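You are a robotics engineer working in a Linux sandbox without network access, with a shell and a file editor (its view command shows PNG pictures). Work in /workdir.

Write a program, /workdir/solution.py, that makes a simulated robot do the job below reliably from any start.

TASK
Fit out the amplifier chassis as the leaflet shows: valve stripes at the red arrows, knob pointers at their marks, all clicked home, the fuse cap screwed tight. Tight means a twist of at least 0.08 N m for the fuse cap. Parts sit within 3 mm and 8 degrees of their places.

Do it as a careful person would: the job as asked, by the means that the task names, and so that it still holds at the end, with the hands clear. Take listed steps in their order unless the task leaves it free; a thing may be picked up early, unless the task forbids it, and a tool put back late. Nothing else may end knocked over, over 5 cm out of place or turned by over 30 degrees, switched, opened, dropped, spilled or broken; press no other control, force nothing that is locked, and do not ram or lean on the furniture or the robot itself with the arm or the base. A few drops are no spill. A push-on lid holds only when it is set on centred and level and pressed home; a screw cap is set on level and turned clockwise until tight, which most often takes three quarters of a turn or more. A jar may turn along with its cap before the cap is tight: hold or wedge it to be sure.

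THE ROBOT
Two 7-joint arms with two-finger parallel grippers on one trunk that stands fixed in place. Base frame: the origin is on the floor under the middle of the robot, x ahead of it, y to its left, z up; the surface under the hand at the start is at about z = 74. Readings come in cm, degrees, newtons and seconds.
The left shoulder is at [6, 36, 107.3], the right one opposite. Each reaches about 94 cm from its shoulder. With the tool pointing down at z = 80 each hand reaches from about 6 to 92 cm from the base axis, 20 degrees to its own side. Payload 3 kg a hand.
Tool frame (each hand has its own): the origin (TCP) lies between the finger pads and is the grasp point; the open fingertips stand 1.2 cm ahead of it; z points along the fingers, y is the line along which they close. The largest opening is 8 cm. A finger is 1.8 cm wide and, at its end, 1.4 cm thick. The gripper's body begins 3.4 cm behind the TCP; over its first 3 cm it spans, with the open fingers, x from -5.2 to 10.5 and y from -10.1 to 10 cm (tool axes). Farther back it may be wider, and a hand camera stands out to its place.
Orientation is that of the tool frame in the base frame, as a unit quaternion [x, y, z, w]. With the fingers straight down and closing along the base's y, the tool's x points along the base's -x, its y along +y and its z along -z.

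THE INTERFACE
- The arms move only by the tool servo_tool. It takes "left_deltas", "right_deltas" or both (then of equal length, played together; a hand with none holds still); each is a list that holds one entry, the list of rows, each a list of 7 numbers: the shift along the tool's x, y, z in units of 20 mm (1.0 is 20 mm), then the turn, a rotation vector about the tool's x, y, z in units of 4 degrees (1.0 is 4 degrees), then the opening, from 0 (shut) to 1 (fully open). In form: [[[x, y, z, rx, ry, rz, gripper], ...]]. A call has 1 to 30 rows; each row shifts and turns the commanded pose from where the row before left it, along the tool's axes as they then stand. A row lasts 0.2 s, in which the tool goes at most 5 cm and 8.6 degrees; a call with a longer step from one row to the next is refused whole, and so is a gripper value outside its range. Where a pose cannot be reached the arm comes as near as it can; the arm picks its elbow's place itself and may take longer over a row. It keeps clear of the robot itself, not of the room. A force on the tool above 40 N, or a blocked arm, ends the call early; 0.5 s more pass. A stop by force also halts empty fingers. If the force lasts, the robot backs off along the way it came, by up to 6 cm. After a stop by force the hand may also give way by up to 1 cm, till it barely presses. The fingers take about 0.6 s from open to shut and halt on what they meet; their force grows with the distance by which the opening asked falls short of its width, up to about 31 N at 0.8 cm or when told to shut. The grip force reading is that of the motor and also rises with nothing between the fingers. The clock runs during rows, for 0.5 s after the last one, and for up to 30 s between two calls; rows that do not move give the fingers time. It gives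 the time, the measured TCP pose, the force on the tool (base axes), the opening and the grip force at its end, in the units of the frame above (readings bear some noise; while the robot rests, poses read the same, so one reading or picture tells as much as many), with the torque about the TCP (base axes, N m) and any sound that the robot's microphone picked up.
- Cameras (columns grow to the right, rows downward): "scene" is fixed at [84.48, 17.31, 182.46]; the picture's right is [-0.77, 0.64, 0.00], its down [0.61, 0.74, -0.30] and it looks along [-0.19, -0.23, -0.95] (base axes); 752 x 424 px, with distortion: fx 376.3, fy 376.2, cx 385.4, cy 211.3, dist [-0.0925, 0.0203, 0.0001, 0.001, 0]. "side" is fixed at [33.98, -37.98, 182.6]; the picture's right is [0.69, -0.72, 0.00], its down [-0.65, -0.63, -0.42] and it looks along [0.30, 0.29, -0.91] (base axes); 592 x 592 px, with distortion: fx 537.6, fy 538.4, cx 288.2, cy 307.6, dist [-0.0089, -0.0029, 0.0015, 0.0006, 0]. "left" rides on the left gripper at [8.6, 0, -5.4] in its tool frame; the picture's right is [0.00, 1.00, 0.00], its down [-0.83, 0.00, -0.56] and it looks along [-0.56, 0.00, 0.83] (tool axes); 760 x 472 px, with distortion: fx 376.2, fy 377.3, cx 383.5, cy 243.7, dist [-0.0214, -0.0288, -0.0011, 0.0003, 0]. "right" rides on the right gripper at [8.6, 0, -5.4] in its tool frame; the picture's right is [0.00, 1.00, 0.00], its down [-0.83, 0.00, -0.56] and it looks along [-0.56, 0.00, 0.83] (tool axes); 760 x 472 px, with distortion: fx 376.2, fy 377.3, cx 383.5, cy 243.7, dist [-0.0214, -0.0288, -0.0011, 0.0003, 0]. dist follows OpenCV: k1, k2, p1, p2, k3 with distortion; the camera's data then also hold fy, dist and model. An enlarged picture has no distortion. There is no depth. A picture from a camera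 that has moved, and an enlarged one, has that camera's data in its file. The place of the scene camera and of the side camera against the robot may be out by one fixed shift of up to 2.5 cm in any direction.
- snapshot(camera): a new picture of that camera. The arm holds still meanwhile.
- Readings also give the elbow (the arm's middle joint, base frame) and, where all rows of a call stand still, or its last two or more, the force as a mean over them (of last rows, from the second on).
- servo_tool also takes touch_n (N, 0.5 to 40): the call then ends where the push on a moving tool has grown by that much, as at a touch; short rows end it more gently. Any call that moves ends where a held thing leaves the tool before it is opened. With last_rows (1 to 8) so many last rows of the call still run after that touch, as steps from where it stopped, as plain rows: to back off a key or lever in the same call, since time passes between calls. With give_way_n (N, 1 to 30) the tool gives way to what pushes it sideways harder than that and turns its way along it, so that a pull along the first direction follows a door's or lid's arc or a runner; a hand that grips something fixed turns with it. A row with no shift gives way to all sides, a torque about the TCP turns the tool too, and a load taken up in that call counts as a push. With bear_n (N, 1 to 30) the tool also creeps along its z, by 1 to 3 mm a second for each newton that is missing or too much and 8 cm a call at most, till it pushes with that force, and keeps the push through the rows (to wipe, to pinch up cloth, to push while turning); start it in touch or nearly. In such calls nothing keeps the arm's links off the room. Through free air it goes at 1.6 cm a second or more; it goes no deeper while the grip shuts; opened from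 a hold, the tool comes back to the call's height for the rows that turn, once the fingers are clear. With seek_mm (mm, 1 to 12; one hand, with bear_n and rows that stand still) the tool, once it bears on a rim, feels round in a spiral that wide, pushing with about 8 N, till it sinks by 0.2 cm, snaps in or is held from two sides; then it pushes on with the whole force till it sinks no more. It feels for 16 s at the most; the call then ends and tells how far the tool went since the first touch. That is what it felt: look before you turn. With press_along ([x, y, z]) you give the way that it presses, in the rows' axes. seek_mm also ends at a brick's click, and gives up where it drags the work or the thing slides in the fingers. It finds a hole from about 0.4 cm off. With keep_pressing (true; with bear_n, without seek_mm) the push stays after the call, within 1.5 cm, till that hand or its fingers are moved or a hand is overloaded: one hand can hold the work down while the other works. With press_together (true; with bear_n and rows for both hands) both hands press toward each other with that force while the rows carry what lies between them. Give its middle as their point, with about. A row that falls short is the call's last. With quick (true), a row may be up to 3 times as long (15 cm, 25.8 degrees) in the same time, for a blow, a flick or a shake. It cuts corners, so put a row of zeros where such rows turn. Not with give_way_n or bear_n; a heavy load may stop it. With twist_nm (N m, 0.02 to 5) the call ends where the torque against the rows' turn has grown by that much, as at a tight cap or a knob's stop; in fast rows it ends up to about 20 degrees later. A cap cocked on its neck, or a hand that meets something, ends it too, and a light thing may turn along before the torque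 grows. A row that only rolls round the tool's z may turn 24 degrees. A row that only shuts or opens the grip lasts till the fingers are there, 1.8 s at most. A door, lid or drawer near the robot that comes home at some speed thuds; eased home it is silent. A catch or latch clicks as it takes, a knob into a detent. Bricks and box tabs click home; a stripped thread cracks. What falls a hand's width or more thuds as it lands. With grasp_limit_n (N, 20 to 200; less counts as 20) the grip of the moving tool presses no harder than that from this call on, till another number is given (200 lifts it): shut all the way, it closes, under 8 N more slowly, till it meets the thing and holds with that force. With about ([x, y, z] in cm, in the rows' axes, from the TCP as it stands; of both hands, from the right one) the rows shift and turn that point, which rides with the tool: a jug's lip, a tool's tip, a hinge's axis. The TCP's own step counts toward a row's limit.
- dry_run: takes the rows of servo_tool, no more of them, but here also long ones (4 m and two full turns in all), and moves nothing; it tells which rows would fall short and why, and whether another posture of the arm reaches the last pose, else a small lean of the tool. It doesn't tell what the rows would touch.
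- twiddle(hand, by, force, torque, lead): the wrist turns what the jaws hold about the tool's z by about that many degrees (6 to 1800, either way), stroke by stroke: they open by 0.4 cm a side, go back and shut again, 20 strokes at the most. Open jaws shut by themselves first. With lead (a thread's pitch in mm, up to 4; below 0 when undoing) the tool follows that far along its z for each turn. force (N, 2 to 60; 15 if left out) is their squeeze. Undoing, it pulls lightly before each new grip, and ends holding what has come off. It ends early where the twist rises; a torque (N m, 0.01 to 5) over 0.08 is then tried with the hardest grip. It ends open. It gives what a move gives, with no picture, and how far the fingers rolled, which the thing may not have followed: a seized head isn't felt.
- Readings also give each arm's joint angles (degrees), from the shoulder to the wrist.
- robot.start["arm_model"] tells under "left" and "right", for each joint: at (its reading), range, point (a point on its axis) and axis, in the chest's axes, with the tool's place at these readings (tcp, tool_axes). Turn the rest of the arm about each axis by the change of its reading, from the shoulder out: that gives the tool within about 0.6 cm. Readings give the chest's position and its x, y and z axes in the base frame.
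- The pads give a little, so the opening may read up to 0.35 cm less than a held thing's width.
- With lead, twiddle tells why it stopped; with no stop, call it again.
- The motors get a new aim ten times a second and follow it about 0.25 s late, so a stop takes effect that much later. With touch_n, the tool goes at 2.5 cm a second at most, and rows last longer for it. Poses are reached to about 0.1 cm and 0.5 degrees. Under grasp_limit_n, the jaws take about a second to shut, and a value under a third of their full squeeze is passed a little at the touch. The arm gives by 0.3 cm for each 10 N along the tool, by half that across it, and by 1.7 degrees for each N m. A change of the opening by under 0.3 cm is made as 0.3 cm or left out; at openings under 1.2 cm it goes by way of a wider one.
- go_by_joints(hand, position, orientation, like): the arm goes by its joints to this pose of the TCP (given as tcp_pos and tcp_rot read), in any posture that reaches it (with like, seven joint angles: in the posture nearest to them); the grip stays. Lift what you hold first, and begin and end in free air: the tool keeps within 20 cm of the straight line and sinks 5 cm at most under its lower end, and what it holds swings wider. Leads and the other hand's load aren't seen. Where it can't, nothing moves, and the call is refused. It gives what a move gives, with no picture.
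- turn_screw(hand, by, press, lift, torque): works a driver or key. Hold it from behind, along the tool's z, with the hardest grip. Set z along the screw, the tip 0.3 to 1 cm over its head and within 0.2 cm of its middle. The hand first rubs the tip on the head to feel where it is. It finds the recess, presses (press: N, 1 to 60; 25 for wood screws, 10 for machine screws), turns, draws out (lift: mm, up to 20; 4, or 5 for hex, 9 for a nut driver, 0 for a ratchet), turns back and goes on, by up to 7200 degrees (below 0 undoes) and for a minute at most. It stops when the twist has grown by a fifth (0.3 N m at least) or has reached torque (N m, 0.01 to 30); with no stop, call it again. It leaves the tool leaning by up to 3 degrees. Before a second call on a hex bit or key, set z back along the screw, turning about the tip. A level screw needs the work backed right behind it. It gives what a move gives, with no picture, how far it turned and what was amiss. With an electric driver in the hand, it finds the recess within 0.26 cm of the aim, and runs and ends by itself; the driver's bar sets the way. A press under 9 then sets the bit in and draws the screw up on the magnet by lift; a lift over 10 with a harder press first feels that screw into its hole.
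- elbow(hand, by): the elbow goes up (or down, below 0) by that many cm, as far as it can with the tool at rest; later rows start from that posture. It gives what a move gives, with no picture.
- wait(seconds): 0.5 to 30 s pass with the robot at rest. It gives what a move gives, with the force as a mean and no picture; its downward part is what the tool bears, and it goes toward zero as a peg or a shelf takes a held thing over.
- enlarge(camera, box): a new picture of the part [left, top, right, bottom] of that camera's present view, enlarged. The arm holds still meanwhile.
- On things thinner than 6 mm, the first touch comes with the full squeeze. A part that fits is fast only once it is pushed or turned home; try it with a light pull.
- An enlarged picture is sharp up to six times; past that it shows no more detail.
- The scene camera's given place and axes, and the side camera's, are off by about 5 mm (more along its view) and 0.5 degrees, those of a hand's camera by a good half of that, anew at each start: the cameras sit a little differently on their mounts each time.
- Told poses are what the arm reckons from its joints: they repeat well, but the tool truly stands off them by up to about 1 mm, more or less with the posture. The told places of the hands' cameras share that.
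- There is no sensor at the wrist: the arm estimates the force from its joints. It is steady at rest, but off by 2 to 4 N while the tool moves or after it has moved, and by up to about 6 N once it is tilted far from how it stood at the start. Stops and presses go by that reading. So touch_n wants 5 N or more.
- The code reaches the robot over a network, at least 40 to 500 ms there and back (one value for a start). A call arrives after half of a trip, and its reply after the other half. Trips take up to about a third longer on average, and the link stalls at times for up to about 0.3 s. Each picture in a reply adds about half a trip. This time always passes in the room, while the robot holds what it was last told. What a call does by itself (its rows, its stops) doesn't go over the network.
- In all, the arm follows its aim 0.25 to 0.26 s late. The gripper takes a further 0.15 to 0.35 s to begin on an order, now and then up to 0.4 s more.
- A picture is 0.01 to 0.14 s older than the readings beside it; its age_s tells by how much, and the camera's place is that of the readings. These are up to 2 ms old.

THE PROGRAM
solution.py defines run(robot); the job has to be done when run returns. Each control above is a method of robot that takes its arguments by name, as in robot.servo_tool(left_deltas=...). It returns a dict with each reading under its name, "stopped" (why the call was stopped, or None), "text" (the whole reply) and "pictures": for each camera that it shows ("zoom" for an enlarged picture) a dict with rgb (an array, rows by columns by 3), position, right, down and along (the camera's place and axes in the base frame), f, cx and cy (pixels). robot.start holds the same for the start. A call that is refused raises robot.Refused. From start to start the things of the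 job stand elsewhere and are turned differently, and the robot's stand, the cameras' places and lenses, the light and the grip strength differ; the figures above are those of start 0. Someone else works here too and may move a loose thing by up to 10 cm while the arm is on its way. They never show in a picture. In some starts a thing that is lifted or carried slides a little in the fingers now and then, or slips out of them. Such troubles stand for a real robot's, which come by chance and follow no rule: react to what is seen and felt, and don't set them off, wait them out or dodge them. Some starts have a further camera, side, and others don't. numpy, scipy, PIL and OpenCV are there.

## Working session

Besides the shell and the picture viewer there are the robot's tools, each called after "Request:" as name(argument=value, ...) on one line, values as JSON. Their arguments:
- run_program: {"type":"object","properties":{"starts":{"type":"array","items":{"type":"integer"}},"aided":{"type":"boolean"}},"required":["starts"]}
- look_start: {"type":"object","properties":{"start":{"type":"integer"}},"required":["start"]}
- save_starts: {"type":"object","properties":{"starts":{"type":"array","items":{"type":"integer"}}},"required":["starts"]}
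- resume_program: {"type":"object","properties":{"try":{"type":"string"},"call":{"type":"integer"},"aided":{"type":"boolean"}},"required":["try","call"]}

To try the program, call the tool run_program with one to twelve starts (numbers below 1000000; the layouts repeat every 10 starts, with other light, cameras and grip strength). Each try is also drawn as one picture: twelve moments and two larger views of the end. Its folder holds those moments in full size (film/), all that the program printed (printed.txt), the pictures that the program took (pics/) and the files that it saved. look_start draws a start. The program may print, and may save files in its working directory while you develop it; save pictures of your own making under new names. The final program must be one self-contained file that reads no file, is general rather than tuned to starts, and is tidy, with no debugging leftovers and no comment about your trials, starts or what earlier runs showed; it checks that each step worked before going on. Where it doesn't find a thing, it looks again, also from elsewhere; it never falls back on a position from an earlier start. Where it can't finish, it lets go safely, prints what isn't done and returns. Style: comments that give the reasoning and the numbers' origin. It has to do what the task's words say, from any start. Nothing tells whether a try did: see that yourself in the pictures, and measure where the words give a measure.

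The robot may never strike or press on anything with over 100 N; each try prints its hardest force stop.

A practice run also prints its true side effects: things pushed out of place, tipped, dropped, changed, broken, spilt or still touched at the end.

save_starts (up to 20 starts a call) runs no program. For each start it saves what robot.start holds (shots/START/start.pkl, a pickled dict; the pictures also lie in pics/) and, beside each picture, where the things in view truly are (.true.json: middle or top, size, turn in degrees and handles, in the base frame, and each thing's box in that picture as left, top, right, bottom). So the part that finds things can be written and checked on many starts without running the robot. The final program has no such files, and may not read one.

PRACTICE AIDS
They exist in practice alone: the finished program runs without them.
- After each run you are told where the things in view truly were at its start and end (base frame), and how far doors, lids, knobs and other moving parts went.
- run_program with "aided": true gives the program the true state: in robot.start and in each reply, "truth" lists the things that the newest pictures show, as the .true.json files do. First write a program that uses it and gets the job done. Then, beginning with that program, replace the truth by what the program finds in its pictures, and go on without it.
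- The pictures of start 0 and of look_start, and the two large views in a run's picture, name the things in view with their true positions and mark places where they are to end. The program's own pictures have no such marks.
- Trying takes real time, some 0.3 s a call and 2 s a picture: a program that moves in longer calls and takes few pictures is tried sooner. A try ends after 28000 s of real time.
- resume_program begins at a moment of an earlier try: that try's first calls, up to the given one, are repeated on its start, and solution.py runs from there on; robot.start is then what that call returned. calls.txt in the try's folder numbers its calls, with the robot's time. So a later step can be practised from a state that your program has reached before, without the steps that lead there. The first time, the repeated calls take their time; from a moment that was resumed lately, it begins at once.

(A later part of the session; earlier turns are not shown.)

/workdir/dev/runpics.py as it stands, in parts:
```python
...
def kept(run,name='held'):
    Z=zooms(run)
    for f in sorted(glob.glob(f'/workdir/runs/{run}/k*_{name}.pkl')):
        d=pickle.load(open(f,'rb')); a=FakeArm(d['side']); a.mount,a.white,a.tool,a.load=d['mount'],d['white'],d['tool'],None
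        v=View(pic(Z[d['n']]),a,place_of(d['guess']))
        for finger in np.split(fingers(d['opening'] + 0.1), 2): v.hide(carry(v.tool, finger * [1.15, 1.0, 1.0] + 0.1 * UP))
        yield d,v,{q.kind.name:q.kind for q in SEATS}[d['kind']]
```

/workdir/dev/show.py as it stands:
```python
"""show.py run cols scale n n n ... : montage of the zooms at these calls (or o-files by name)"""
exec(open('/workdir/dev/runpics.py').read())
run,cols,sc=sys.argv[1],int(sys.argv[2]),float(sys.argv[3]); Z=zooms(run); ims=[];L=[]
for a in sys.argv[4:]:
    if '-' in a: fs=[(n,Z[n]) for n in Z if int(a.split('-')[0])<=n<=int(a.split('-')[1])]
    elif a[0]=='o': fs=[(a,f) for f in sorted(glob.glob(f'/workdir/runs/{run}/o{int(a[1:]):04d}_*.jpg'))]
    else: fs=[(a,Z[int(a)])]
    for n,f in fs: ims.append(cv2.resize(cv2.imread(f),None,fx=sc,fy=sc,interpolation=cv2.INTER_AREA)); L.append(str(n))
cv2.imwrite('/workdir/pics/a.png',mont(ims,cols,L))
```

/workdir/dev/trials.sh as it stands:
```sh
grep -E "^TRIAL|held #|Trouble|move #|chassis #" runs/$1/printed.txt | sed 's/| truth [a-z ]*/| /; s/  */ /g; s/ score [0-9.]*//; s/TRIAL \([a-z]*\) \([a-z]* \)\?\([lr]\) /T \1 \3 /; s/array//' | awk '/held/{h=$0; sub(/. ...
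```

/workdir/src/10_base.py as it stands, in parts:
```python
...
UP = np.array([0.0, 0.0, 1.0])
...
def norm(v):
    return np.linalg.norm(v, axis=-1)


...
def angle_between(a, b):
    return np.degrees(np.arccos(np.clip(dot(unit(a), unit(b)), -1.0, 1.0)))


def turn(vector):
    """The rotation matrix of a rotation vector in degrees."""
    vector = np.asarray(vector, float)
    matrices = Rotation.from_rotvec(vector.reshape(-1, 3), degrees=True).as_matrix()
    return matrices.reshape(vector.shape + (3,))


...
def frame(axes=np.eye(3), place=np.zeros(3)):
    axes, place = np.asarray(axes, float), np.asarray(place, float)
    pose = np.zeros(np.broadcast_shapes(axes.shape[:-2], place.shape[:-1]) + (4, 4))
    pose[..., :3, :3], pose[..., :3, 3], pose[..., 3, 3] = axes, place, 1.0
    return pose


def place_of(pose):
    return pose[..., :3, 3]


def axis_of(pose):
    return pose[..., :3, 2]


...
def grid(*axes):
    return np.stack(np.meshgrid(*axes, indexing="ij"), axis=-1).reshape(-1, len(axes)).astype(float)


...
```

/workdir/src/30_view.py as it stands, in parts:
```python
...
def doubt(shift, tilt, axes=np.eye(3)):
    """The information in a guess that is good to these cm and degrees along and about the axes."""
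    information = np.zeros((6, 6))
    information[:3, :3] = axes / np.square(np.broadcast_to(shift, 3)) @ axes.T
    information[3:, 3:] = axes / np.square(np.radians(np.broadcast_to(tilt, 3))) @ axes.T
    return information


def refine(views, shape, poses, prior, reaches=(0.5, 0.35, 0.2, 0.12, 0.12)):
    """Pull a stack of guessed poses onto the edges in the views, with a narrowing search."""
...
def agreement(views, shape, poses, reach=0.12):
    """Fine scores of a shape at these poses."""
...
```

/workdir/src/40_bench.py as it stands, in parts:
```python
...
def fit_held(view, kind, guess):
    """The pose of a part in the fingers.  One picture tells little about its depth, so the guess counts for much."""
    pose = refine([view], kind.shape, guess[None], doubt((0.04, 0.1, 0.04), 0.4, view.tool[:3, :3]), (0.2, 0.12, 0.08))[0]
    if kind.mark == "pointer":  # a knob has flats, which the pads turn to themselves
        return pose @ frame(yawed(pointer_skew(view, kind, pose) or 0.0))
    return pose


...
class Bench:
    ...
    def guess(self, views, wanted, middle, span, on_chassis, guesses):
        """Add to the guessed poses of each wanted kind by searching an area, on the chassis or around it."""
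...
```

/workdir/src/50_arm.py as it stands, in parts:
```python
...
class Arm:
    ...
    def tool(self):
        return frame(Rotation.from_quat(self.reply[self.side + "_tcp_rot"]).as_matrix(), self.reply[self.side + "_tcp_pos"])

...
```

```bash
cd /workdir && for r in 018_start10 018_start15; do echo == $r; bash dev/trials.sh $r | grep -E "^T (output|rect|small)" | cut -c1-170 | head -24; done
```

```text
== 018_start10
T small l d=(.00,.00,0) slant light .68 hard -.14 SNAP off [-.06 .06] F [-7.8,4.2,31.4] <<  | [64.8,11.4,84.2] tilt 0 yaw -15.0(([.02,.02,.01]),.88)
T small l d=(.00,.00,0) straight light .68 hard -.09 SNAP off [ .08 -.02] F [-1.1,-.5,4.2] <<  | [64.7,11.4,84.3] tilt 1 yaw -149.0(([ .03,-.01,.02]),.88)
T small l d=(.10,.00,0) slant light .55 hard -.09 SNAP off [-0. -.02] F [-.4,-1.4,4.5] <<  | [64.7,11.4,84.3] tilt 3 yaw -15.0(([-.03,-0. ,0. ]),.88)
T small l d=(-.10,.00,0) slant light .55 hard -.14 SNAP off [.07 .04] F [-.6,1.1,2.4] <<  | [64.7,11.5,84.3] tilt 2 yaw -149.0(([.01,.02,0. ]),.88)
T small l d=(.00,.10,0) slant light .55 hard -.13 SNAP off [ .03 -.07] F [-8.6,1.3,32.2] <<  | [64.6,11.5,84.3] tilt 1 yaw -149.0(([.01,.01,.01]),.88)
T small l d=(.00,-.10,0) slant light .56 hard -.14 SNAP off [-0. .15] F [-7.5,4.7,32.9] <<  | [64.7,11.4,84.4] tilt 1 yaw -148.0(([-0. ,-.02,.01]),.88)
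T small l d=(.20,.00,0) slant light .52 hard -.1 SNAP off [-.12 -.01] F [-.5,2.1,5.9] <<  | [64.8,11.4,84.3] tilt 1 yaw -148.0(([-.01,-0. ,.01]),.88)
T small l d=(-.20,.00,0) slant light .55 hard -.16 SNAP off [.19 .01] F [-1.5,2.4,27.7] <<  | [64.8,11.5,84.3] tilt 2 yaw -148.0(([ .02,-0. ,.01]),.88)
T small l d=(.00,.20,0) slant light .63 hard -.17 SNAP off [ .01 -.13] F [-9.2,-1.0,33.0] <<  | [64.8,11.4,84.4] tilt 2 yaw -146.0(([-.01,-.03,.01]),.88)
T small l d=(.00,-.20,0) slant light .55 hard -.19 SNAP off [.02 .22] F [-8.2,3.2,3.1] <<  | [64.8,11.4,84.3] tilt 1 yaw -145.0(([-.01,.04,-.01]),.88)
T small l d=(.32,.00,0) slant light .56 hard .55  off [ .05 -.05] F [-.2,.9,.6] <<  | [64.7,11.4,84.5] tilt 1 yaw -145.0(([ .03,-0. ,0. ]),.88)
T small l d=(-.32,.00,0) slant light .57 hard .56  off [ .02 -.02] F [-.3,-.3,2.3] <<  | [64.7,11.4,84.4] tilt 1 yaw -145.0(([ .01,-.01,-.01]),.88)
T small l d=(.00,.32,0) slant light .53 hard .51  off [ .02 -.05] F [.3,-.5,1.8] <<  | [64.8,11.4,84.5] tilt 1 yaw -145.0(([-0. ,0. ,.01]),.88)
T small l d=(.00,-.32,0) slant light .54 hard .53  off [ .06 -.02] F [.0,.6,2.3] <<  | [64.7,11.4,84.4] tilt 2 yaw -144.0(([0. ,0. ,.01]),.88)
T small l d=(.20,.10,0) seek light .53 hard .02  off [-.21 -.42] F [2.0,-.6,.3] <<  | [64.7,11.5,84.4] tilt 4 yaw -144.0(([ .01,-.01,.01]),.88)
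T small l d=(-.20,-.10,0) seek light .53 hard -.17 SNAP off [.25 .02] F [2.0,-.9,.6] <<  | [64.7,11.4,84.4] tilt 2 yaw -143.0(([-.01,-.02,.02]),.88)
T small l d=(.00,.00,0) straight light .47 hard -.19 SNAP off [ .09 -0. ] F [-1.2,3.3,31.9] <<  | [64.8,11.4,84.3] tilt 2 yaw -143.0(([-0. ,.01,.01]),.87)
T small l d=(.10,.00,0) straight light .69 hard -.14 SNAP off [ 0. -.01] F [-.8,.1,4.7] <<  | [64.7,11.4,84.4] tilt 1 yaw -143.0(([.04,0. ,0. ]),.88)
T small l d=(-.10,.00,0) straight light .54 hard -.18 SNAP off [ .17 -.01] F [-6.8,3.4,29.7] <<  | [64.8,11.5,84.3] tilt 2 yaw -143.0(([-.02,0. ,0. ]),.88)
== 018_start15
T output l d=(.00,.00,0) slant light 1.10 hard 1.05  off [.07 .01] F [.9,1.4,4.0] <<  | [76.6,21.4,86.5] tilt 1 yaw -89.0(([-.08,.02,.01]),.88)
T output l d=(.00,.00,0) straight light 1.04 hard 1.06  off [.17 .02] F [3.3,.1,3.4] <<  | [76.4,21.4,86.4] tilt 0 yaw -89.0(([-.04,.06,.01]),.88)
T output l d=(.10,.00,0) slant light 1.06 hard 1.03  off [.06 .04] F [2.8,.9,3.2] <<  | [76.5,21.6,86.3] tilt 1 yaw -89.0(([-.03,-.01,.01]),.88)
T output l d=(-.10,.00,0) slant light 1.06 hard 1.05  off [ .1 -.04] F [1.4,.6,3.0] <<  | [76.7,21.5,86.4] tilt 1 yaw -89.0(([.01,.01,.01]),.88)
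T output l d=(.00,.10,0) slant light 1.05 hard .91  off [-.05 .05] F [.0,1.9,1.1] <<  | [76.5,21.5,86.4] tilt 1 yaw -89.0(([ .01,-.01,.01]),.88)
T output l d=(.00,-.10,0) slant light .83 hard -.02 SNAP off [-.07 .1 ] F [-3.8,3.6,3.3] <<  | [76.5,21.6,86.5] tilt 1 yaw -89.0(([-.01,-.01,.01]),.88)
T output l d=(.20,.00,0) slant light 1.07 hard 1.07  off [.05 .04] F [1.8,.0,3.1] <<  | [76.6,21.5,86.4] tilt 1 yaw -88.0(([-.01,-.01,0. ]),.88)
T output l d=(-.20,.00,0) slant light .72 hard -.05 SNAP off [.05 .09] F [-1.5,1.3,28.9] <<  | [76.8,21.6,86.4] tilt 1 yaw -88.0(([-.02,-.01,.01]),.89)
T output l d=(.00,.20,0) slant light 1.08 hard 1.06  off [.04 .01] F [2.0,.5,3.1] <<  | [76.7,21.5,86.5] tilt 1 yaw -88.0(([.01,.01,.01]),.88)
T output l d=(.00,-.20,0) slant light 1.08 hard 1.04  off [.02 .01] F [2.2,.8,4.0] <<  | [76.7,21.5,86.5] tilt 0 yaw -87.0(([ 0. ,.02,-0. ]),.88)
T output l d=(.32,.00,0) slant light 1.05 hard 1.04  off [ .04 -0. ] F [2.6,.2,4.0] <<  | [76.6,21.3,86.4] tilt 0 yaw -87.0(([ 0. ,-0. ,.01]),.88)
T output l d=(-.32,.00,0) slant light .73 hard -.07 SNAP off [.03 .14] F [2.5,2.5,29.0] <<  | [76.6,21.5,86.5] tilt 0 yaw -87.0(([ .01,-.01,.01]),.88)
T output l d=(.00,.32,0) slant light 1.04 hard 1.03  off [.06 .02] F [2.1,.0,3.7] <<  | [76.7,21.5,86.5] tilt 1 yaw -87.0(([ .01,-.02,.01]),.88)
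T output l d=(.00,-.32,0) slant light 1.04 hard 1.03  off [.06 .02] F [1.0,1.3,3.1] <<  | [76.7,21.4,86.5] tilt 1 yaw -87.0(([-.02,-.01,.01]),.88)
T output l d=(.00,.00,4) slant light .73 hard -.1 SNAP off [-.16 .07] F [-1.7,1.5,28.9] <<  | [76.6,21.5,86.5] tilt 1 yaw -83.0(([-.01,.03,.01]),.89)
T output l d=(.00,.00,-4) slant light 1.02 hard 1.0  off [.08 .05] F [3.6,.3,3.0] <<  | [76.7,21.5,86.5] tilt 0 yaw -9.0(([ 0. ,-.01,.01]),.88)
T output l d=(.00,.00,8) slant light 1.02 hard .87  off [-.03 .07] F [-.5,1.0,1.8] <<  | [76.6,21.4,86.5] tilt 0 yaw -78.0(([-0. ,.03,0. ]),.89)
T output l d=(.00,.00,-8) slant light .99 hard .99  off [.02 .06] F [1.3,.2,3.5] <<  | [76.6,21.5,86.5] tilt 1 yaw -93.0(([ .02,-0. ,.02]),.89)
T output l d=(.00,.00,14) slant light .69 hard -.07 SNAP off [-.07 -0. ] F [-2.7,3.8,28.3] <<  | [76.7,21.6,86.6] tilt 1 yaw -71.0(([-.02,.01,.01]),.89)
T output l d=(.00,.00,-14) slant light 1.03 hard 1.01  off [ .08 -.04] F [1.5,.3,3.1] <<  | [76.7,21.6,86.6] tilt 1 yaw -98.0(([ .01,-.04,.01]),.88)
T output l d=(.20,.10,0) seek light 1.01 hard -.07 SNAP off [-.24 .06] F [2.5,-.2,.9] <<  | [76.6,21.5,86.4] tilt 1 yaw -84.0(([.02,0. ,.01]),.89)
T output l d=(-.20,-.10,0) seek light .68 hard -.09 SNAP off [.21 .06] F [-.2,-.6,1.9] <<  | [76.6,21.7,86.4] tilt 1 yaw -84.0(([-.03,.03,.01]),.88)
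T output l d=(.00,.00,0) straight light .73 hard -.09 SNAP off [-.03 -.01] F [-6.8,3.9,3.8] <<  | [76.6,21.7,86.4] tilt 2 yaw -84.0(([.01,0. ,.01]),.88)
T output l d=(.10,.00,0) straight light .86 hard -.09 SNAP off [-.05 -.04] F [-8.6,1.4,28.9] <<  | [76.7,21.6,86.5] tilt 2 yaw -84.0(([.01,.01,.01]),.88)
```

```bash
cd /workdir && grep -n -A4 "touch_n': 33" runs/017_start1[459]/printed.txt runs/018_start1[0-5]/printed.txt | grep -A4 -E "F=\[[^]]*, (2[0-9]|3[0-9])\.[0-9]\]" | grep -v TRIAL | cut -c1-220 | head -40; sed -n 100,104p runs/017_start13/calls.txt | cut -c1-250
```

```text
runs/017_start15/printed.txt:54:    #121 t=275 l {'touch_n': 33.0} p=[77.15, 21.44, 87.36] F=[-5.3, 1.0, 25.5] o=2.73 g=43.3 heard: snap
runs/017_start15/printed.txt-55-  press #121 ok True above -0.08 off [-0.09 -0.06]
runs/017_start15/printed.txt-56-  study #124-126 output valve views 2 score 0.90 [77.09 21.38 84.29] tilt 0.0/-44 spin 178.8 marked True moved [-0.09 -0.02  0.04] off seat [ 0.04 -0.02 -0.  ] | truth output valve [77.2, 
runs/017_start15/printed.txt-57-=== 1 output valve #126 t=284 real=300
runs/017_start15/printed.txt-58-  study #126-133 output valve views 3 score 0.63 [84.64 32.97 76.35] tilt 91.9/-90 spin 0.2 marked False moved [-0.25 -0.03 -0.01]  | truth output valve [84.7, 33.0, 76.3] tilt 92 yaw -169
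--
runs/017_start15/printed.txt:127:    #225 t=511 l {'touch_n': 33.0} p=[76.93, 14.92, 86.32] F=[5.2, 4.4, 27.8] o=2.73 g=42.8 heard: snap
runs/017_start15/printed.txt-128-  press #225 ok True above -0.08 off [0.09 0.05]
runs/017_start15/printed.txt-129-  study #228-230 output valve views 2 score 0.88 [76.94 14.82 84.3 ] tilt 0.0/-169 spin 179.0 marked True moved [ 0.01 -0.05  0.06] off seat [-0.1  -0.08 -0.  ] | truth output valve [77.0
runs/017_start15/printed.txt-130-=== 2 rectifier valve #230 t=521 real=482
runs/017_start15/printed.txt-131-  study #230-234 rectifier valve views 2 score 0.90 [79.93 45.92 79.04] tilt 0.0/161 spin -144.9 marked True moved [0.03 0.02 0.01]  | truth rectifier valve [80.0, 46.0, 78.9] tilt 0 yaw 
--
runs/017_start15/printed.txt:150:    #260 t=580 l {'touch_n': 33.0} p=[76.97, 8.47, 85.92] F=[-0.6, 2.2, 23.8] o=2.68 g=43.5 heard: snap
runs/017_start15/printed.txt-151-  press #260 ok True above 0.01 off [-0.02  0.13]
runs/017_start15/printed.txt-152-  study #263-265 rectifier valve views 2 score 0.73 [76.97  8.35 83.5 ] tilt 0.0/-131 spin 179.8 marked True moved [-0.   -0.04 -0.03] off seat [-0.07 -0.03 -0.  ] | truth rectifier valve
runs/017_start15/printed.txt-153-=== 3 small valve #265 t=588 real=550
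runs/017_start15/printed.txt-154-  study #265-269 small valve views 2 score 0.92 [70.92 38.9  78.16] tilt 0.0/-165 spin 0.0 marked False moved [0.01 0.   0.  ]  | truth small valve [71.0, 39.0, 78.1] tilt 0 yaw -90.0
--
runs/017_start19/printed.txt:116:    #235 t=533 r {'touch_n': 33.0} p=[77.15, -11.55, 85.76] F=[-2.6, -0.4, 22.5] o=2.73 g=38.2 heard: snap
runs/017_start19/printed.txt-117-  press #235 ok True above -0.09 off [-0.05 -0.08]
runs/017_start19/printed.txt-118-  study #238-242 rectifier valve views 3 score 0.63 [ 77.28 -11.66  83.62] tilt 0.0/66 spin -179.4 marked True moved [ 0.07 -0.09  0.08] off seat [-0.   -0.05  0.  ] | truth rectifier val
runs/017_start19/printed.txt-119-=== 3 small valve #242 t=546 real=469
runs/017_start19/printed.txt-120-  study #242-248 small valve views 2 score 0.85 [71.08 25.97 78.23] tilt 0.0/33 spin 179.8 marked False moved [-0.01 -0.    0.  ]  | truth small valve [71.0, 26.0, 78.1] tilt 0 yaw -90.0
--
runs/018_start10/printed.txt:40:    #103 t=250 l {'touch_n': 33.0} p=[64.66, 11.53, 83.98] F=[-7.8, 4.2, 31.4] o=1.96 g=43.6 heard: snap
runs/018_start10/printed.txt-42-    #105 t=254 l  p=[64.65, 11.59, 86.26] F=[-0.9, -0.7, 0.0] o=1.96 g=43.7 heard: pop
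runs/018_start10/printed.txt-43-  held #107 score 0.96 shift [-0.01 -0.01 -0.02] spin -0.0 at [64.62 11.47 84.27] | truth small valve [64.7, 11.4, 84.3] tilt 1 yaw -149.0
runs/018_start10/printed.txt-44-  chassis #107 n 159 (array([ 0.03, -0.01,  0.02]), 0.88)
--
runs/018_start10/printed.txt:64:    #125 t=296 l {'touch_n': 33.0} p=[64.71, 11.51, 83.93] F=[-8.6, 1.3, 32.2] o=1.96 g=44.3 heard: snap
runs/018_start10/printed.txt-66-    #127 t=300 l  p=[64.55, 11.69, 86.01] F=[0.6, -0.2, 0.0] o=1.96 g=43.9 heard: pop
runs/018_start10/printed.txt-67-  held #129 score 0.95 shift [ 0.   -0.02 -0.  ] spin 0.0 at [64.66 11.41 84.35] | truth small valve [64.7, 11.4, 84.4] tilt 1 yaw -148.0
runs/018_start10/printed.txt-68-  chassis #129 n 160 (array([-0.  , -0.02,  0.01]), 0.88)
--
runs/018_start10/printed.txt:70:    #132 t=310 l {'touch_n': 33.0} p=[64.69, 11.52, 83.92] F=[-7.5, 4.7, 32.9] o=1.96 g=44.0 heard: snap
runs/018_start10/printed.txt-72-    #134 t=314 l  p=[64.47, 11.49, 86.1] F=[-0.3, 0.1, 1.5] o=1.96 g=44.0 heard: pop
runs/018_start10/printed.txt-73-  held #136 score 0.94 shift [ 0.   -0.01  0.  ] spin -0.0 at [64.77 11.48 84.31] | truth small valve [64.8, 11.4, 84.3] tilt 1 yaw -148.0
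runs/018_start10/printed.txt-74-  chassis #136 n 163 (array([-0.01, -0.  ,  0.01]), 0.88)
--
runs/018_start10/printed.txt:82:    #144 t=335 l {'touch_n': 33.0} p=[64.7, 11.49, 83.9] F=[-1.5, 2.4, 27.7] o=1.93 g=44.3 heard: snap
100 245.9 s servo_tool
101 246.7 s servo_tool
102 249.5 s servo_tool
103 250.5 s servo_tool
104 251.3 s servo_tool
```

```bash
cd /workdir && export OMP_NUM_THREADS=1 && cat > dev/h1.py <<'EOF'
exec(open('/workdir/dev/runpics.py').read())
np.set_printoptions(precision=2,suppress=True,linewidth=200)
def cands(view,guess):
    pad=view.tool[:3,1]; tcp=place_of(view.tool)
    S=grid([0,-0.5,0.45,0.9,1.4],[0,7,-7,15,-15,25,-25,38,-38])
    Rm=turn(np.outer(S[:,1],pad)); down=-UP+pad*pad[2]
    return S,frame(Rm@guess[:3,:3],tcp+Rm@(place_of(guess)-tcp)+np.outer(S[:,0],down))
for run in sys.argv[1:]:
  for d,v,kind in kept(run):
    g=d['guess']; p0=fit_held(v,kind,g); s0=agreement([v],kind.shape,p0[None])[0]
    S,C=cands(v,g); t0=time.time()
    P=refine([v],kind.shape,C,doubt((0.08,0.1,0.25),(1,4,1),v.tool[:3,:3]),(0.3,0.2,0.12,0.08)); s=agreement([v],kind.shape,P); k=s.argmax()
    t=min(d['truth'],key=lambda t:norm(place_of(p0)-t['centre'])); ok=norm(place_of(p0)-t['centre'])<2.5
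    tl=lambda p: round(float(angle_between(axis_of(p),UP)))
    if s[k]>s0+0.03 or ok and (abs(p0[2,3]-t['centre'][2]-0.07)>0.25 or abs(tl(p0)-t['tilt'])>4):
        print(run[4:],d['n'],kind.name[:8],f'{s0:.2f} {s[k]:.2f}',S[k],'base',place_of(p0)-t['centre'] if ok else '',tl(p0),'multi',place_of(P[k])-(t['centre'] if ok else place_of(p0)),tl(P[k]),'true tilt',t['tilt'] if ok else None,f'{time.time()-t0:.2f}')
  print(run,'done')
EOF
python3 dev/h1.py 018_start10 018_start12 018_start13 018_start14 018_start15 017_start11 017_start14 017_start15 017_start19 > /tmp/h1.txt; wc -l /tmp/h1.txt; awk 'NR<=90' /tmp/h1.txt | cut -c1-170
```

```text
188 /tmp/h1.txt
start10 148 small va 0.94 0.97 [0. 0.] base [-0.1   0.09 -0.07] 0 multi [-0.1   0.09 -0.02] 2 true tilt 2 0.03
start10 238 screenin 0.37 0.49 [ 1.4 25. ] base [-0.09 -0.01  0.01] 0 multi [ 0.28 -0.24 -1.09] 24 true tilt 0 0.04
start10 246 screenin 0.35 0.56 [ 1.4 25. ] base [-0.11 -0.07  0.03] 0 multi [ 0.25 -0.33 -1.1 ] 25 true tilt 1 0.04
start10 253 screenin 0.34 0.53 [ 1.4 25. ] base [-0.01 -0.08  0.  ] 0 multi [ 0.34 -0.33 -1.13] 25 true tilt 2 0.04
start10 260 screenin 0.34 0.54 [ 1.4 25. ] base [-0.07 -0.07 -0.09] 0 multi [ 0.26 -0.32 -1.16] 24 true tilt 2 0.04
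start10 267 screenin 0.30 0.39 [  0.9 -15. ] base [-0.12 -0.08 -0.22] 0 multi [-0.3   0.1  -1.12] 14 true tilt 1 0.04
start10 275 screenin 0.30 0.35 [  0.45 -15.  ] base [-0.11 -0.04 -0.27] 0 multi [-0.28  0.12 -0.84] 10 true tilt 1 0.04
start10 283 screenin 0.21 0.37 [  0.9 -15. ] base [-0.09 -0.09 -0.41] 0 multi [-0.29  0.09 -1.21] 16 true tilt 4 0.04
start10 290 screenin 0.17 0.36 [  0.9 -15. ] base [-0.01 -0.12 -0.46] 0 multi [-0.21  0.06 -1.28] 17 true tilt 4 0.04
start10 297 screenin 0.21 0.35 [  1.4 -25. ] base [-0.02 -0.05 -0.47] 0 multi [-0.31  0.26 -1.89] 23 true tilt 1 0.04
start10 305 screenin 0.19 0.35 [ 1.4 -7. ] base [-0.11 -0.12 -0.51] 0 multi [-0.21 -0.05 -1.92] 7 true tilt 1 0.04
start10 313 screenin 0.19 0.32 [  0. -15.] base [-0.03 -0.07 -0.58] 0 multi [-0.22  0.08 -0.69] 13 true tilt 3 0.04
start10 321 screenin 0.18 0.34 [  0. -15.] base [-0.09 -0.05 -0.63] 0 multi [-0.27  0.11 -0.77] 13 true tilt 4 0.05
start10 329 screenin 0.20 0.31 [  0.9 -15. ] base [-0.06 -0.1  -0.65] 0 multi [-0.27  0.07 -1.47] 17 true tilt 1 0.05
start10 337 screenin 0.22 0.32 [ 1.4 -7. ] base [-0.05 -0.02 -0.69] 0 multi [-0.14  0.05 -2.11] 7 true tilt 1 0.05
start10 345 screenin 0.14 0.31 [ 1.4 -7. ] base [-0.09 -0.08 -0.79] 0 multi [-0.18  0.   -2.21] 6 true tilt 4 0.05
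start10 353 screenin 0.20 0.30 [  0.9 -25. ] base [-0.1  -0.   -0.74] 0 multi [-0.44  0.23 -1.69] 23 true tilt 2 0.05
start10 361 screenin 0.18 0.35 [1.4 0. ] base [-0.03 -0.02 -0.7 ] 0 multi [-0.04 -0.   -2.06] 2 true tilt 1 0.05
start10 369 screenin 0.18 0.32 [  0.45 -15.  ] base [ 0.01 -0.11 -0.86] 0 multi [-0.2   0.07 -1.21] 16 true tilt 2 0.05
start10 377 screenin 0.17 0.34 [ 0.9 -7. ] base [-0.02 -0.11 -0.83] 0 multi [-0.11 -0.03 -1.81] 7 true tilt 2 0.05
start10 385 screenin 0.15 0.32 [ 0.9 -7. ] base [-0.08 -0.09 -0.86] 0 multi [-0.17  0.   -1.76] 8 true tilt 2 0.05
start10 475 screenin 0.12 0.24 [ 0.9 38. ] base [-0.11 -0.02 -0.94] 0 multi [-0.38 -0.6  -1.63] 38 true tilt 2 0.05
start10 520 screenin 0.88 0.92 [0. 0.] base [-0.05  0.07  0.03] 0 multi [-0.04  0.08  0.05] 1 true tilt 1 0.05
start10 541 screenin 0.85 0.88 [0. 0.] base [ 0.02 -0.    0.01] 1 multi [ 0.01  0.02 -0.03] 2 true tilt 3 0.05
start10 548 screenin 0.91 0.94 [0. 0.] base [ 0.05 -0.04 -0.01] 0 multi [ 0.04 -0.03 -0.06] 2 true tilt 2 0.04
start10 621 screenin 0.71 0.85 [0. 7.] base [ 0.17 -0.11 -0.06] 0 multi [ 0.01  0.04 -0.04] 5 true tilt 4 0.05
start10 627 screenin 0.73 0.90 [0. 0.] base [ 0.07 -0.08 -0.11] 0 multi [ 0.04 -0.06 -0.14] 3 true tilt 4 0.05
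018_start10 done
start12 102 red knob 0.75 0.79 [0. 7.] base [0.03 0.   0.04] 90 multi [0.01 0.05 0.09] 85 true tilt 90 0.04
start12 118 red knob 0.82 0.87 [ 0. -7.] base [0.05 0.04 0.05] 0 multi [-0.03  0.17  0.14] 6 true tilt 0 0.04
start12 145 red knob 0.43 0.74 [-0.5  7. ] base [-0.02  0.01 -0.28] 0 multi [-0.07 -0.02  0.09] 6 true tilt 7 0.04
start12 150 red knob 0.40 0.74 [  0. -15.] base [ 0.15  0.1  -0.26] 1 multi [ 0.27  0.21 -0.18] 14 true tilt 9 0.05
start12 156 red knob 0.43 0.72 [ 0. -7.] base [ 0.13  0.08 -0.31] 0 multi [ 0.17  0.14 -0.15] 8 true tilt 6 0.04
start12 161 red knob 0.30 0.77 [-0.5 38. ] base [ 0.17  0.11 -0.55] 0 multi [-0.13 -0.13 -0.08] 41 true tilt 18 0.05
start12 168 red knob 0.31 0.77 [-0.5 38. ] base [ 0.13  0.1  -0.6 ] 0 multi [-0.15 -0.16 -0.14] 39 true tilt 18 0.04
start12 170 red knob 0.35 0.75 [-0.5 38. ] base [-0.08  0.17 -0.56] 0 multi [ 0.21 -0.08 -0.11] 40 true tilt 18 0.04
start12 279 red knob 0.76 0.79 [  0. -15.] base [-0.01  0.01  0.11] 0 multi [ 0.1  -0.08 -0.01] 15 true tilt 0 0.04
start12 291 red knob 0.57 0.73 [-0.5 -7. ] base [ 0.    0.07 -0.1 ] 0 multi [0.01 0.02 0.22] 6 true tilt 0 0.04
start12 329 red knob 0.74 0.80 [ 0. -7.] base [ 0.12 -0.01  0.05] 0 multi [ 0.15 -0.06  0.07] 5 true tilt 1 0.04
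start12 411 red knob 0.73 0.77 [0. 0.] base [ 0.02 -0.06  0.08] 0 multi [ 0.03 -0.07  0.03] 1 true tilt 0 0.04
018_start12 done
start13 100 filter c 0.61 0.84 [ 0.45 25.  ] base [0.03 0.09 0.21] 90 multi [-0.16 -0.19 -0.95] 63 true tilt 90 0.03
start13 116 filter c 0.72 0.80 [0.45 0.  ] base [ 0.05 -0.21  0.02] 0 multi [ 0.02 -0.19 -0.44] 1 true tilt 1 0.04
start13 144 filter c 0.67 0.70 [ 0. -7.] base [ 0.   -0.01  0.17] 0 multi [-0.08  0.1   0.1 ] 1 true tilt 0 0.05
start13 268 fuse 0.88 0.92 [0. 0.] base [0.08 0.05 0.16] 0 multi [0.08 0.05 0.2 ] 1 true tilt 0 0.04
start13 296 fuse 0.89 0.92 [0. 0.] base [0.12 0.01 0.17] 0 multi [0.12 0.01 0.16] 1 true tilt 0 0.04
start13 342 fuse cap 0.50 0.64 [-0.5  7. ] base  0 multi [-0.19 -0.01  0.32] 7 true tilt None 0.04
start13 346 fuse cap 0.53 0.63 [-0.5  7. ] base  0 multi [-0.18 -0.02  0.25] 6 true tilt None 0.04
start13 350 fuse cap 0.52 0.61 [0. 7.] base  1 multi [-0.15 -0.03  0.12] 6 true tilt None 0.04
start13 354 fuse cap 0.50 0.59 [0. 7.] base  0 multi [-0.15 -0.01  0.12] 6 true tilt None 0.04
start13 358 fuse cap 0.54 0.63 [0. 7.] base  0 multi [-0.14 -0.02  0.1 ] 5 true tilt None 0.03
start13 367 fuse cap 0.55 0.61 [ 0. 15.] base  0 multi [-0.29 -0.04  0.14] 11 true tilt None 0.04
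start13 372 fuse cap 0.55 0.63 [0. 7.] base  0 multi [-0.14 -0.02  0.1 ] 5 true tilt None 0.05
start13 377 fuse cap 0.52 0.56 [ 0. 15.] base  0 multi [-0.3  -0.04  0.15] 12 true tilt None 0.04
start13 381 fuse cap 0.54 0.58 [ 0. 15.] base  0 multi [-0.29 -0.03  0.16] 10 true tilt None 0.04
start13 386 fuse cap 0.52 0.57 [ 0. 15.] base  0 multi [-0.29 -0.05  0.15] 12 true tilt None 0.04
start13 391 fuse cap 0.53 0.59 [ 0. 15.] base  0 multi [-0.29 -0.03  0.15] 12 true tilt None 0.04
start13 396 fuse cap 0.55 0.60 [0. 7.] base  0 multi [-0.14 -0.03  0.12] 6 true tilt None 0.04
start13 400 fuse cap 0.54 0.60 [0. 7.] base  0 multi [-0.14 -0.02  0.12] 5 true tilt None 0.04
018_start13 done
start14 96 small va 0.93 0.93 [ 0. -7.] base [-0.07  0.2  -0.22] 0 multi [-0.08  0.04 -0.27] 2 true tilt 1 0.04
start14 117 small va 0.91 0.95 [ 0. -7.] base [-0.05  0.18 -0.25] 1 multi [-0.04  0.03 -0.3 ] 1 true tilt 1 0.04
start14 123 small va 0.91 0.95 [ 0. -7.] base [-0.1   0.21 -0.25] 1 multi [-0.1   0.04 -0.31] 1 true tilt 1 0.04
start14 135 small va 0.93 0.94 [ 0. -7.] base [-0.06  0.27 -0.22] 0 multi [-0.05  0.11 -0.28] 2 true tilt 0 0.03
start14 140 small va 0.93 0.94 [ 0. -7.] base [-0.07  0.16 -0.24] 0 multi [-0.07  0.02 -0.28] 2 true tilt 1 0.03
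start14 147 small va 0.93 0.95 [ 0. -7.] base [-0.07  0.19 -0.25] 0 multi [-0.07  0.04 -0.3 ] 2 true tilt 1 0.04
start14 154 small va 0.93 0.94 [0. 0.] base [-0.06  0.19 -0.23] 0 multi [-0.06  0.19 -0.21] 1 true tilt 2 0.04
start14 159 small va 0.92 0.94 [0. 0.] base [-0.11  0.24 -0.24] 0 multi [-0.11  0.24 -0.2 ] 1 true tilt 2 0.04
start14 165 small va 0.92 0.94 [0. 0.] base [-0.06  0.15 -0.2 ] 1 multi [-0.07  0.16 -0.16] 0 true tilt 0 0.04
start14 171 small va 0.92 0.94 [ 0. -7.] base [-0.07  0.19 -0.27] 1 multi [-0.06  0.04 -0.31] 2 true tilt 1 0.04
start14 178 small va 0.93 0.94 [0. 0.] base [-0.05  0.2  -0.2 ] 0 multi [-0.05  0.2  -0.15] 2 true tilt 3 0.04
start14 184 small va 0.90 0.94 [0. 0.] base [-0.02  0.23 -0.31] 0 multi [-0.03  0.22 -0.25] 2 true tilt 3 0.04
start14 189 small va 0.93 0.92 [0. 0.] base [-0.05  0.13 -0.27] 0 multi [-0.05  0.16 -0.21] 0 true tilt 1 0.04
start14 194 small va 0.91 0.93 [-0.5  0. ] base [-0.09  0.08 -0.31] 0 multi [-0.1   0.12 -0.08] 3 true tilt 0 0.04
start14 201 small va 0.92 0.93 [0. 0.] base [-0.07  0.09 -0.29] 0 multi [-0.08  0.12 -0.25] 1 true tilt 0 0.04
start14 208 small va 0.90 0.92 [0. 7.] base [-0.06  0.1  -0.31] 0 multi [-0.05  0.27 -0.24] 3 true tilt 1 0.04
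start14 215 small va 0.92 0.92 [ 0. -7.] base [-0.05  0.11 -0.27] 1 multi [-0.05 -0.02 -0.28] 2 true tilt 1 0.04
start14 256 screenin 0.27 0.78 [0.9 7. ] base [-0.06  0.    0.97] 1 multi [-0.28  0.03  0.07] 6 true tilt 1 0.04
start14 264 screenin 0.22 0.70 [ 0.9 15. ] base [-0.08  0.08  0.34] 1 multi [-0.59  0.19 -0.38] 15 true tilt 0 0.05
start14 268 screenin 0.29 0.70 [0.9 0. ] base [-0.16  0.12  0.36] 0 multi [-0.18  0.13 -0.5 ] 0 true tilt 0 0.04
start14 272 screenin 0.28 0.71 [0.9 7. ] base [-0.19  0.11  0.33] 0 multi [-0.44  0.16 -0.56] 7 true tilt 0 0.04
start14 278 screenin 0.23 0.75 [ 1.4 15. ] base [-0.1   0.05  0.39] 0 multi [-0.64  0.15 -0.63] 14 true tilt 1 0.04
start14 283 screenin 0.21 0.71 [0.9 0. ] base [-0.1   0.07  0.39] 0 multi [-0.12  0.08 -0.44] 0 true tilt 1 0.04
start14 289 screenin 0.21 0.74 [0.9 7. ] base [-0.02  0.1   0.41] 0 multi [-0.24  0.13 -0.5 ] 7 true tilt 2 0.04
start14 297 screenin 0.17 0.43 [-0.5 15. ] base [ 0.24  0.01 -0.18] 1 multi [-0.24  0.07  0.16] 15 true tilt 11 0.03
start14 303 screenin 0.17 0.46 [-0.5 15. ] base [ 0.29  0.   -0.2 ] 0 multi [-0.2   0.05  0.15] 15 true tilt 10 0.03
start14 310 screenin 0.30 0.47 [-0.5 15. ] base [ 0.1   0.08 -0.46] 1 multi [-0.41  0.13  0.29] 12 true tilt 5 0.03
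start14 318 screenin 0.32 0.42 [-0.5 15. ] base [ 0.09  0.07 -0.43] 1 multi [-0.43  0.11  0.28] 13 true tilt 5 0.04
start14 326 screenin 0.27 0.50 [-0.5  7. ] base [ 0.3   0.13 -0.51] 0 multi [ 0.06  0.1  -0.16] 8 true tilt 10 0.04
start14 332 screenin 0.26 0.45 [-0.5  7. ] base [ 0.27  0.1  -0.48] 0 multi [ 0.03  0.07 -0.14] 8 true tilt 10 0.04
```

```bash
cd /workdir && python3 dev/show.py 018_start10 2 0.7 o238 o520 && cp pics/a.png /tmp/a1.png && python3 dev/show.py 018_start14 2 0.7 o256 o268 && cp pics/a.png /tmp/a2.png && python3 dev/show.py 018_start13 2 0.7 o342 o100 && python3 -c "
import cv2,numpy as np
cv2.imwrite('pics/a.png',np.vstack([cv2.imread(f) for f in ('/tmp/a1.png','/tmp/a2.png','pics/a.png')]))"; awk 'NR>90' /tmp/h1.txt | grep -E "^start(11|15|19)" | cut -c1-150 | head -30
```

```text
start15 109 green kn 0.28 0.66 [-0.5 38. ] base [-0.05  0.16 -0.38] 0 multi [-0.18  0.49  0.38] 38 true tilt 49 0.04
start15 115 green kn 0.37 0.73 [-0.5 38. ] base [-0.06  0.1  -0.43] 0 multi [-0.17  0.44  0.36] 39 true tilt 49 0.03
start15 121 green kn 0.28 0.71 [-0.5 38. ] base [-0.06  0.19 -0.34] 0 multi [-0.2   0.51  0.43] 39 true tilt 49 0.03
start15 125 green kn 0.28 0.71 [-0.5 38. ] base [-0.11  0.16 -0.4 ] 0 multi [-0.24  0.49  0.37] 38 true tilt 48 0.03
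start15 132 green kn 0.31 0.70 [-0.5 38. ] base [-0.11  0.17 -0.36] 0 multi [-0.23  0.51  0.41] 39 true tilt 46 0.03
start15 138 green kn 0.35 0.57 [ -0.5 -38. ] base [-0.13  0.15 -0.34] 0 multi [-0.01 -0.18  0.11] 39 true tilt 47 0.03
start15 144 green kn 0.36 0.61 [  0. -38.] base [-0.03  0.17 -0.34] 0 multi [ 0.1 -0.2 -0.2] 38 true tilt 47 0.03
start15 149 green kn 0.33 0.61 [ -0.5 -38. ] base [-0.11  0.19 -0.37] 1 multi [ 0.02 -0.16  0.14] 41 true tilt 45 0.04
start15 154 green kn 0.34 0.51 [-0.5 38. ] base [-0.12  0.14 -0.4 ] 0 multi [-0.24  0.48  0.38] 38 true tilt 46 0.03
start15 160 green kn 0.35 0.67 [-0.5 38. ] base [-0.1   0.18 -0.41] 0 multi [-0.23  0.51  0.4 ] 39 true tilt 49 0.03
start15 166 green kn 0.40 0.69 [-0.5 38. ] base [-0.11  0.18 -0.36] 0 multi [-0.23  0.51  0.45] 39 true tilt 49 0.03
start15 172 green kn 0.39 0.68 [-0.5 38. ] base [-0.06  0.23 -0.36] 0 multi [-0.17  0.56  0.43] 39 true tilt 49 0.04
start15 178 green kn 0.41 0.65 [-0.5 38. ] base [-0.05  0.16 -0.43] 0 multi [-0.19  0.48  0.39] 39 true tilt 50 0.05
start15 184 green kn 0.37 0.69 [-0.5 38. ] base [-0.04  0.14 -0.42] 0 multi [-0.14  0.48  0.39] 39 true tilt 50 0.05
start15 191 green kn 0.35 0.65 [-0.5 38. ] base [-0.13  0.21 -0.41] 0 multi [-0.3   0.53  0.37] 39 true tilt 47 0.04
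start15 197 green kn 0.35 0.58 [ -0.5 -38. ] base [-0.04  0.21 -0.42] 0 multi [ 0.04 -0.14  0.08] 39 true tilt 46 0.03
start15 203 green kn 0.33 0.53 [  0. -38.] base [-0.16  0.23 -0.41] 0 multi [ 0.07 -0.09 -0.25] 37 true tilt 46 0.04
start15 209 green kn 0.37 0.66 [ -0.5 -38. ] base [-0.02  0.24 -0.41] 0 multi [ 0.02 -0.12  0.08] 40 true tilt 45 0.04
start15 215 green kn 0.39 0.60 [ -0.5 -38. ] base [-0.12  0.18 -0.41] 0 multi [ 0.02 -0.15  0.09] 40 true tilt 46 0.03
start15 221 green kn 0.38 0.65 [-0.5 38. ] base [-0.17  0.24 -0.42] 0 multi [-0.3   0.56  0.44] 37 true tilt 49 0.04
start15 227 green kn 0.47 0.56 [ -0.5 -25. ] base [-0.11  0.25 -0.51] 0 multi [ 0.    0.01 -0.01] 25 true tilt 53 0.03
start15 232 green kn 0.51 0.64 [ -0.5 -38. ] base [-0.12  0.22 -0.47] 0 multi [ 0.03 -0.14  0.09] 38 true tilt 54 0.04
start15 237 green kn 0.53 0.58 [  0. -38.] base [-0.09  0.2  -0.45] 0 multi [ 0.08 -0.19 -0.24] 38 true tilt 55 0.04
start15 242 green kn 0.47 0.59 [ -0.5 -38. ] base [-0.12  0.24 -0.48] 1 multi [ 0.02 -0.12  0.07] 38 true tilt 55 0.04
start15 312 green kn 0.36 0.39 [-0.5  0. ] base [-0.33  0.18 -0.93] 0 multi [-0.36  0.17 -0.58] 1 true tilt 43 0.03
start15 334 green kn 0.74 0.81 [ 0.45 -7.  ] base [ 0.03 -0.02  0.  ] 0 multi [ 0.03  0.06 -0.22] 11 true tilt 0 0.03
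start15 341 green kn 0.81 0.84 [  0. -15.] base [ 0.05 -0.08 -0.02] 0 multi [-0.    0.04 -0.14] 13 true tilt 0 0.03
start15 346 green kn 0.79 0.83 [ 0.45 -7.  ] base [ 0.06 -0.03 -0.02] 0 multi [ 0.04  0.05 -0.25] 10 true tilt 0 0.03
start15 360 green kn 0.78 0.82 [  0. -15.] base [-0.01 -0.07 -0.03] 0 multi [-0.03  0.08 -0.15] 13 true tilt 0 0.03
start15 383 green kn 0.74 0.79 [ 0. -7.] base [ 0.06 -0.1  -0.04] 1 multi [ 0.04 -0.02 -0.04] 4 true tilt 1 0.03
```

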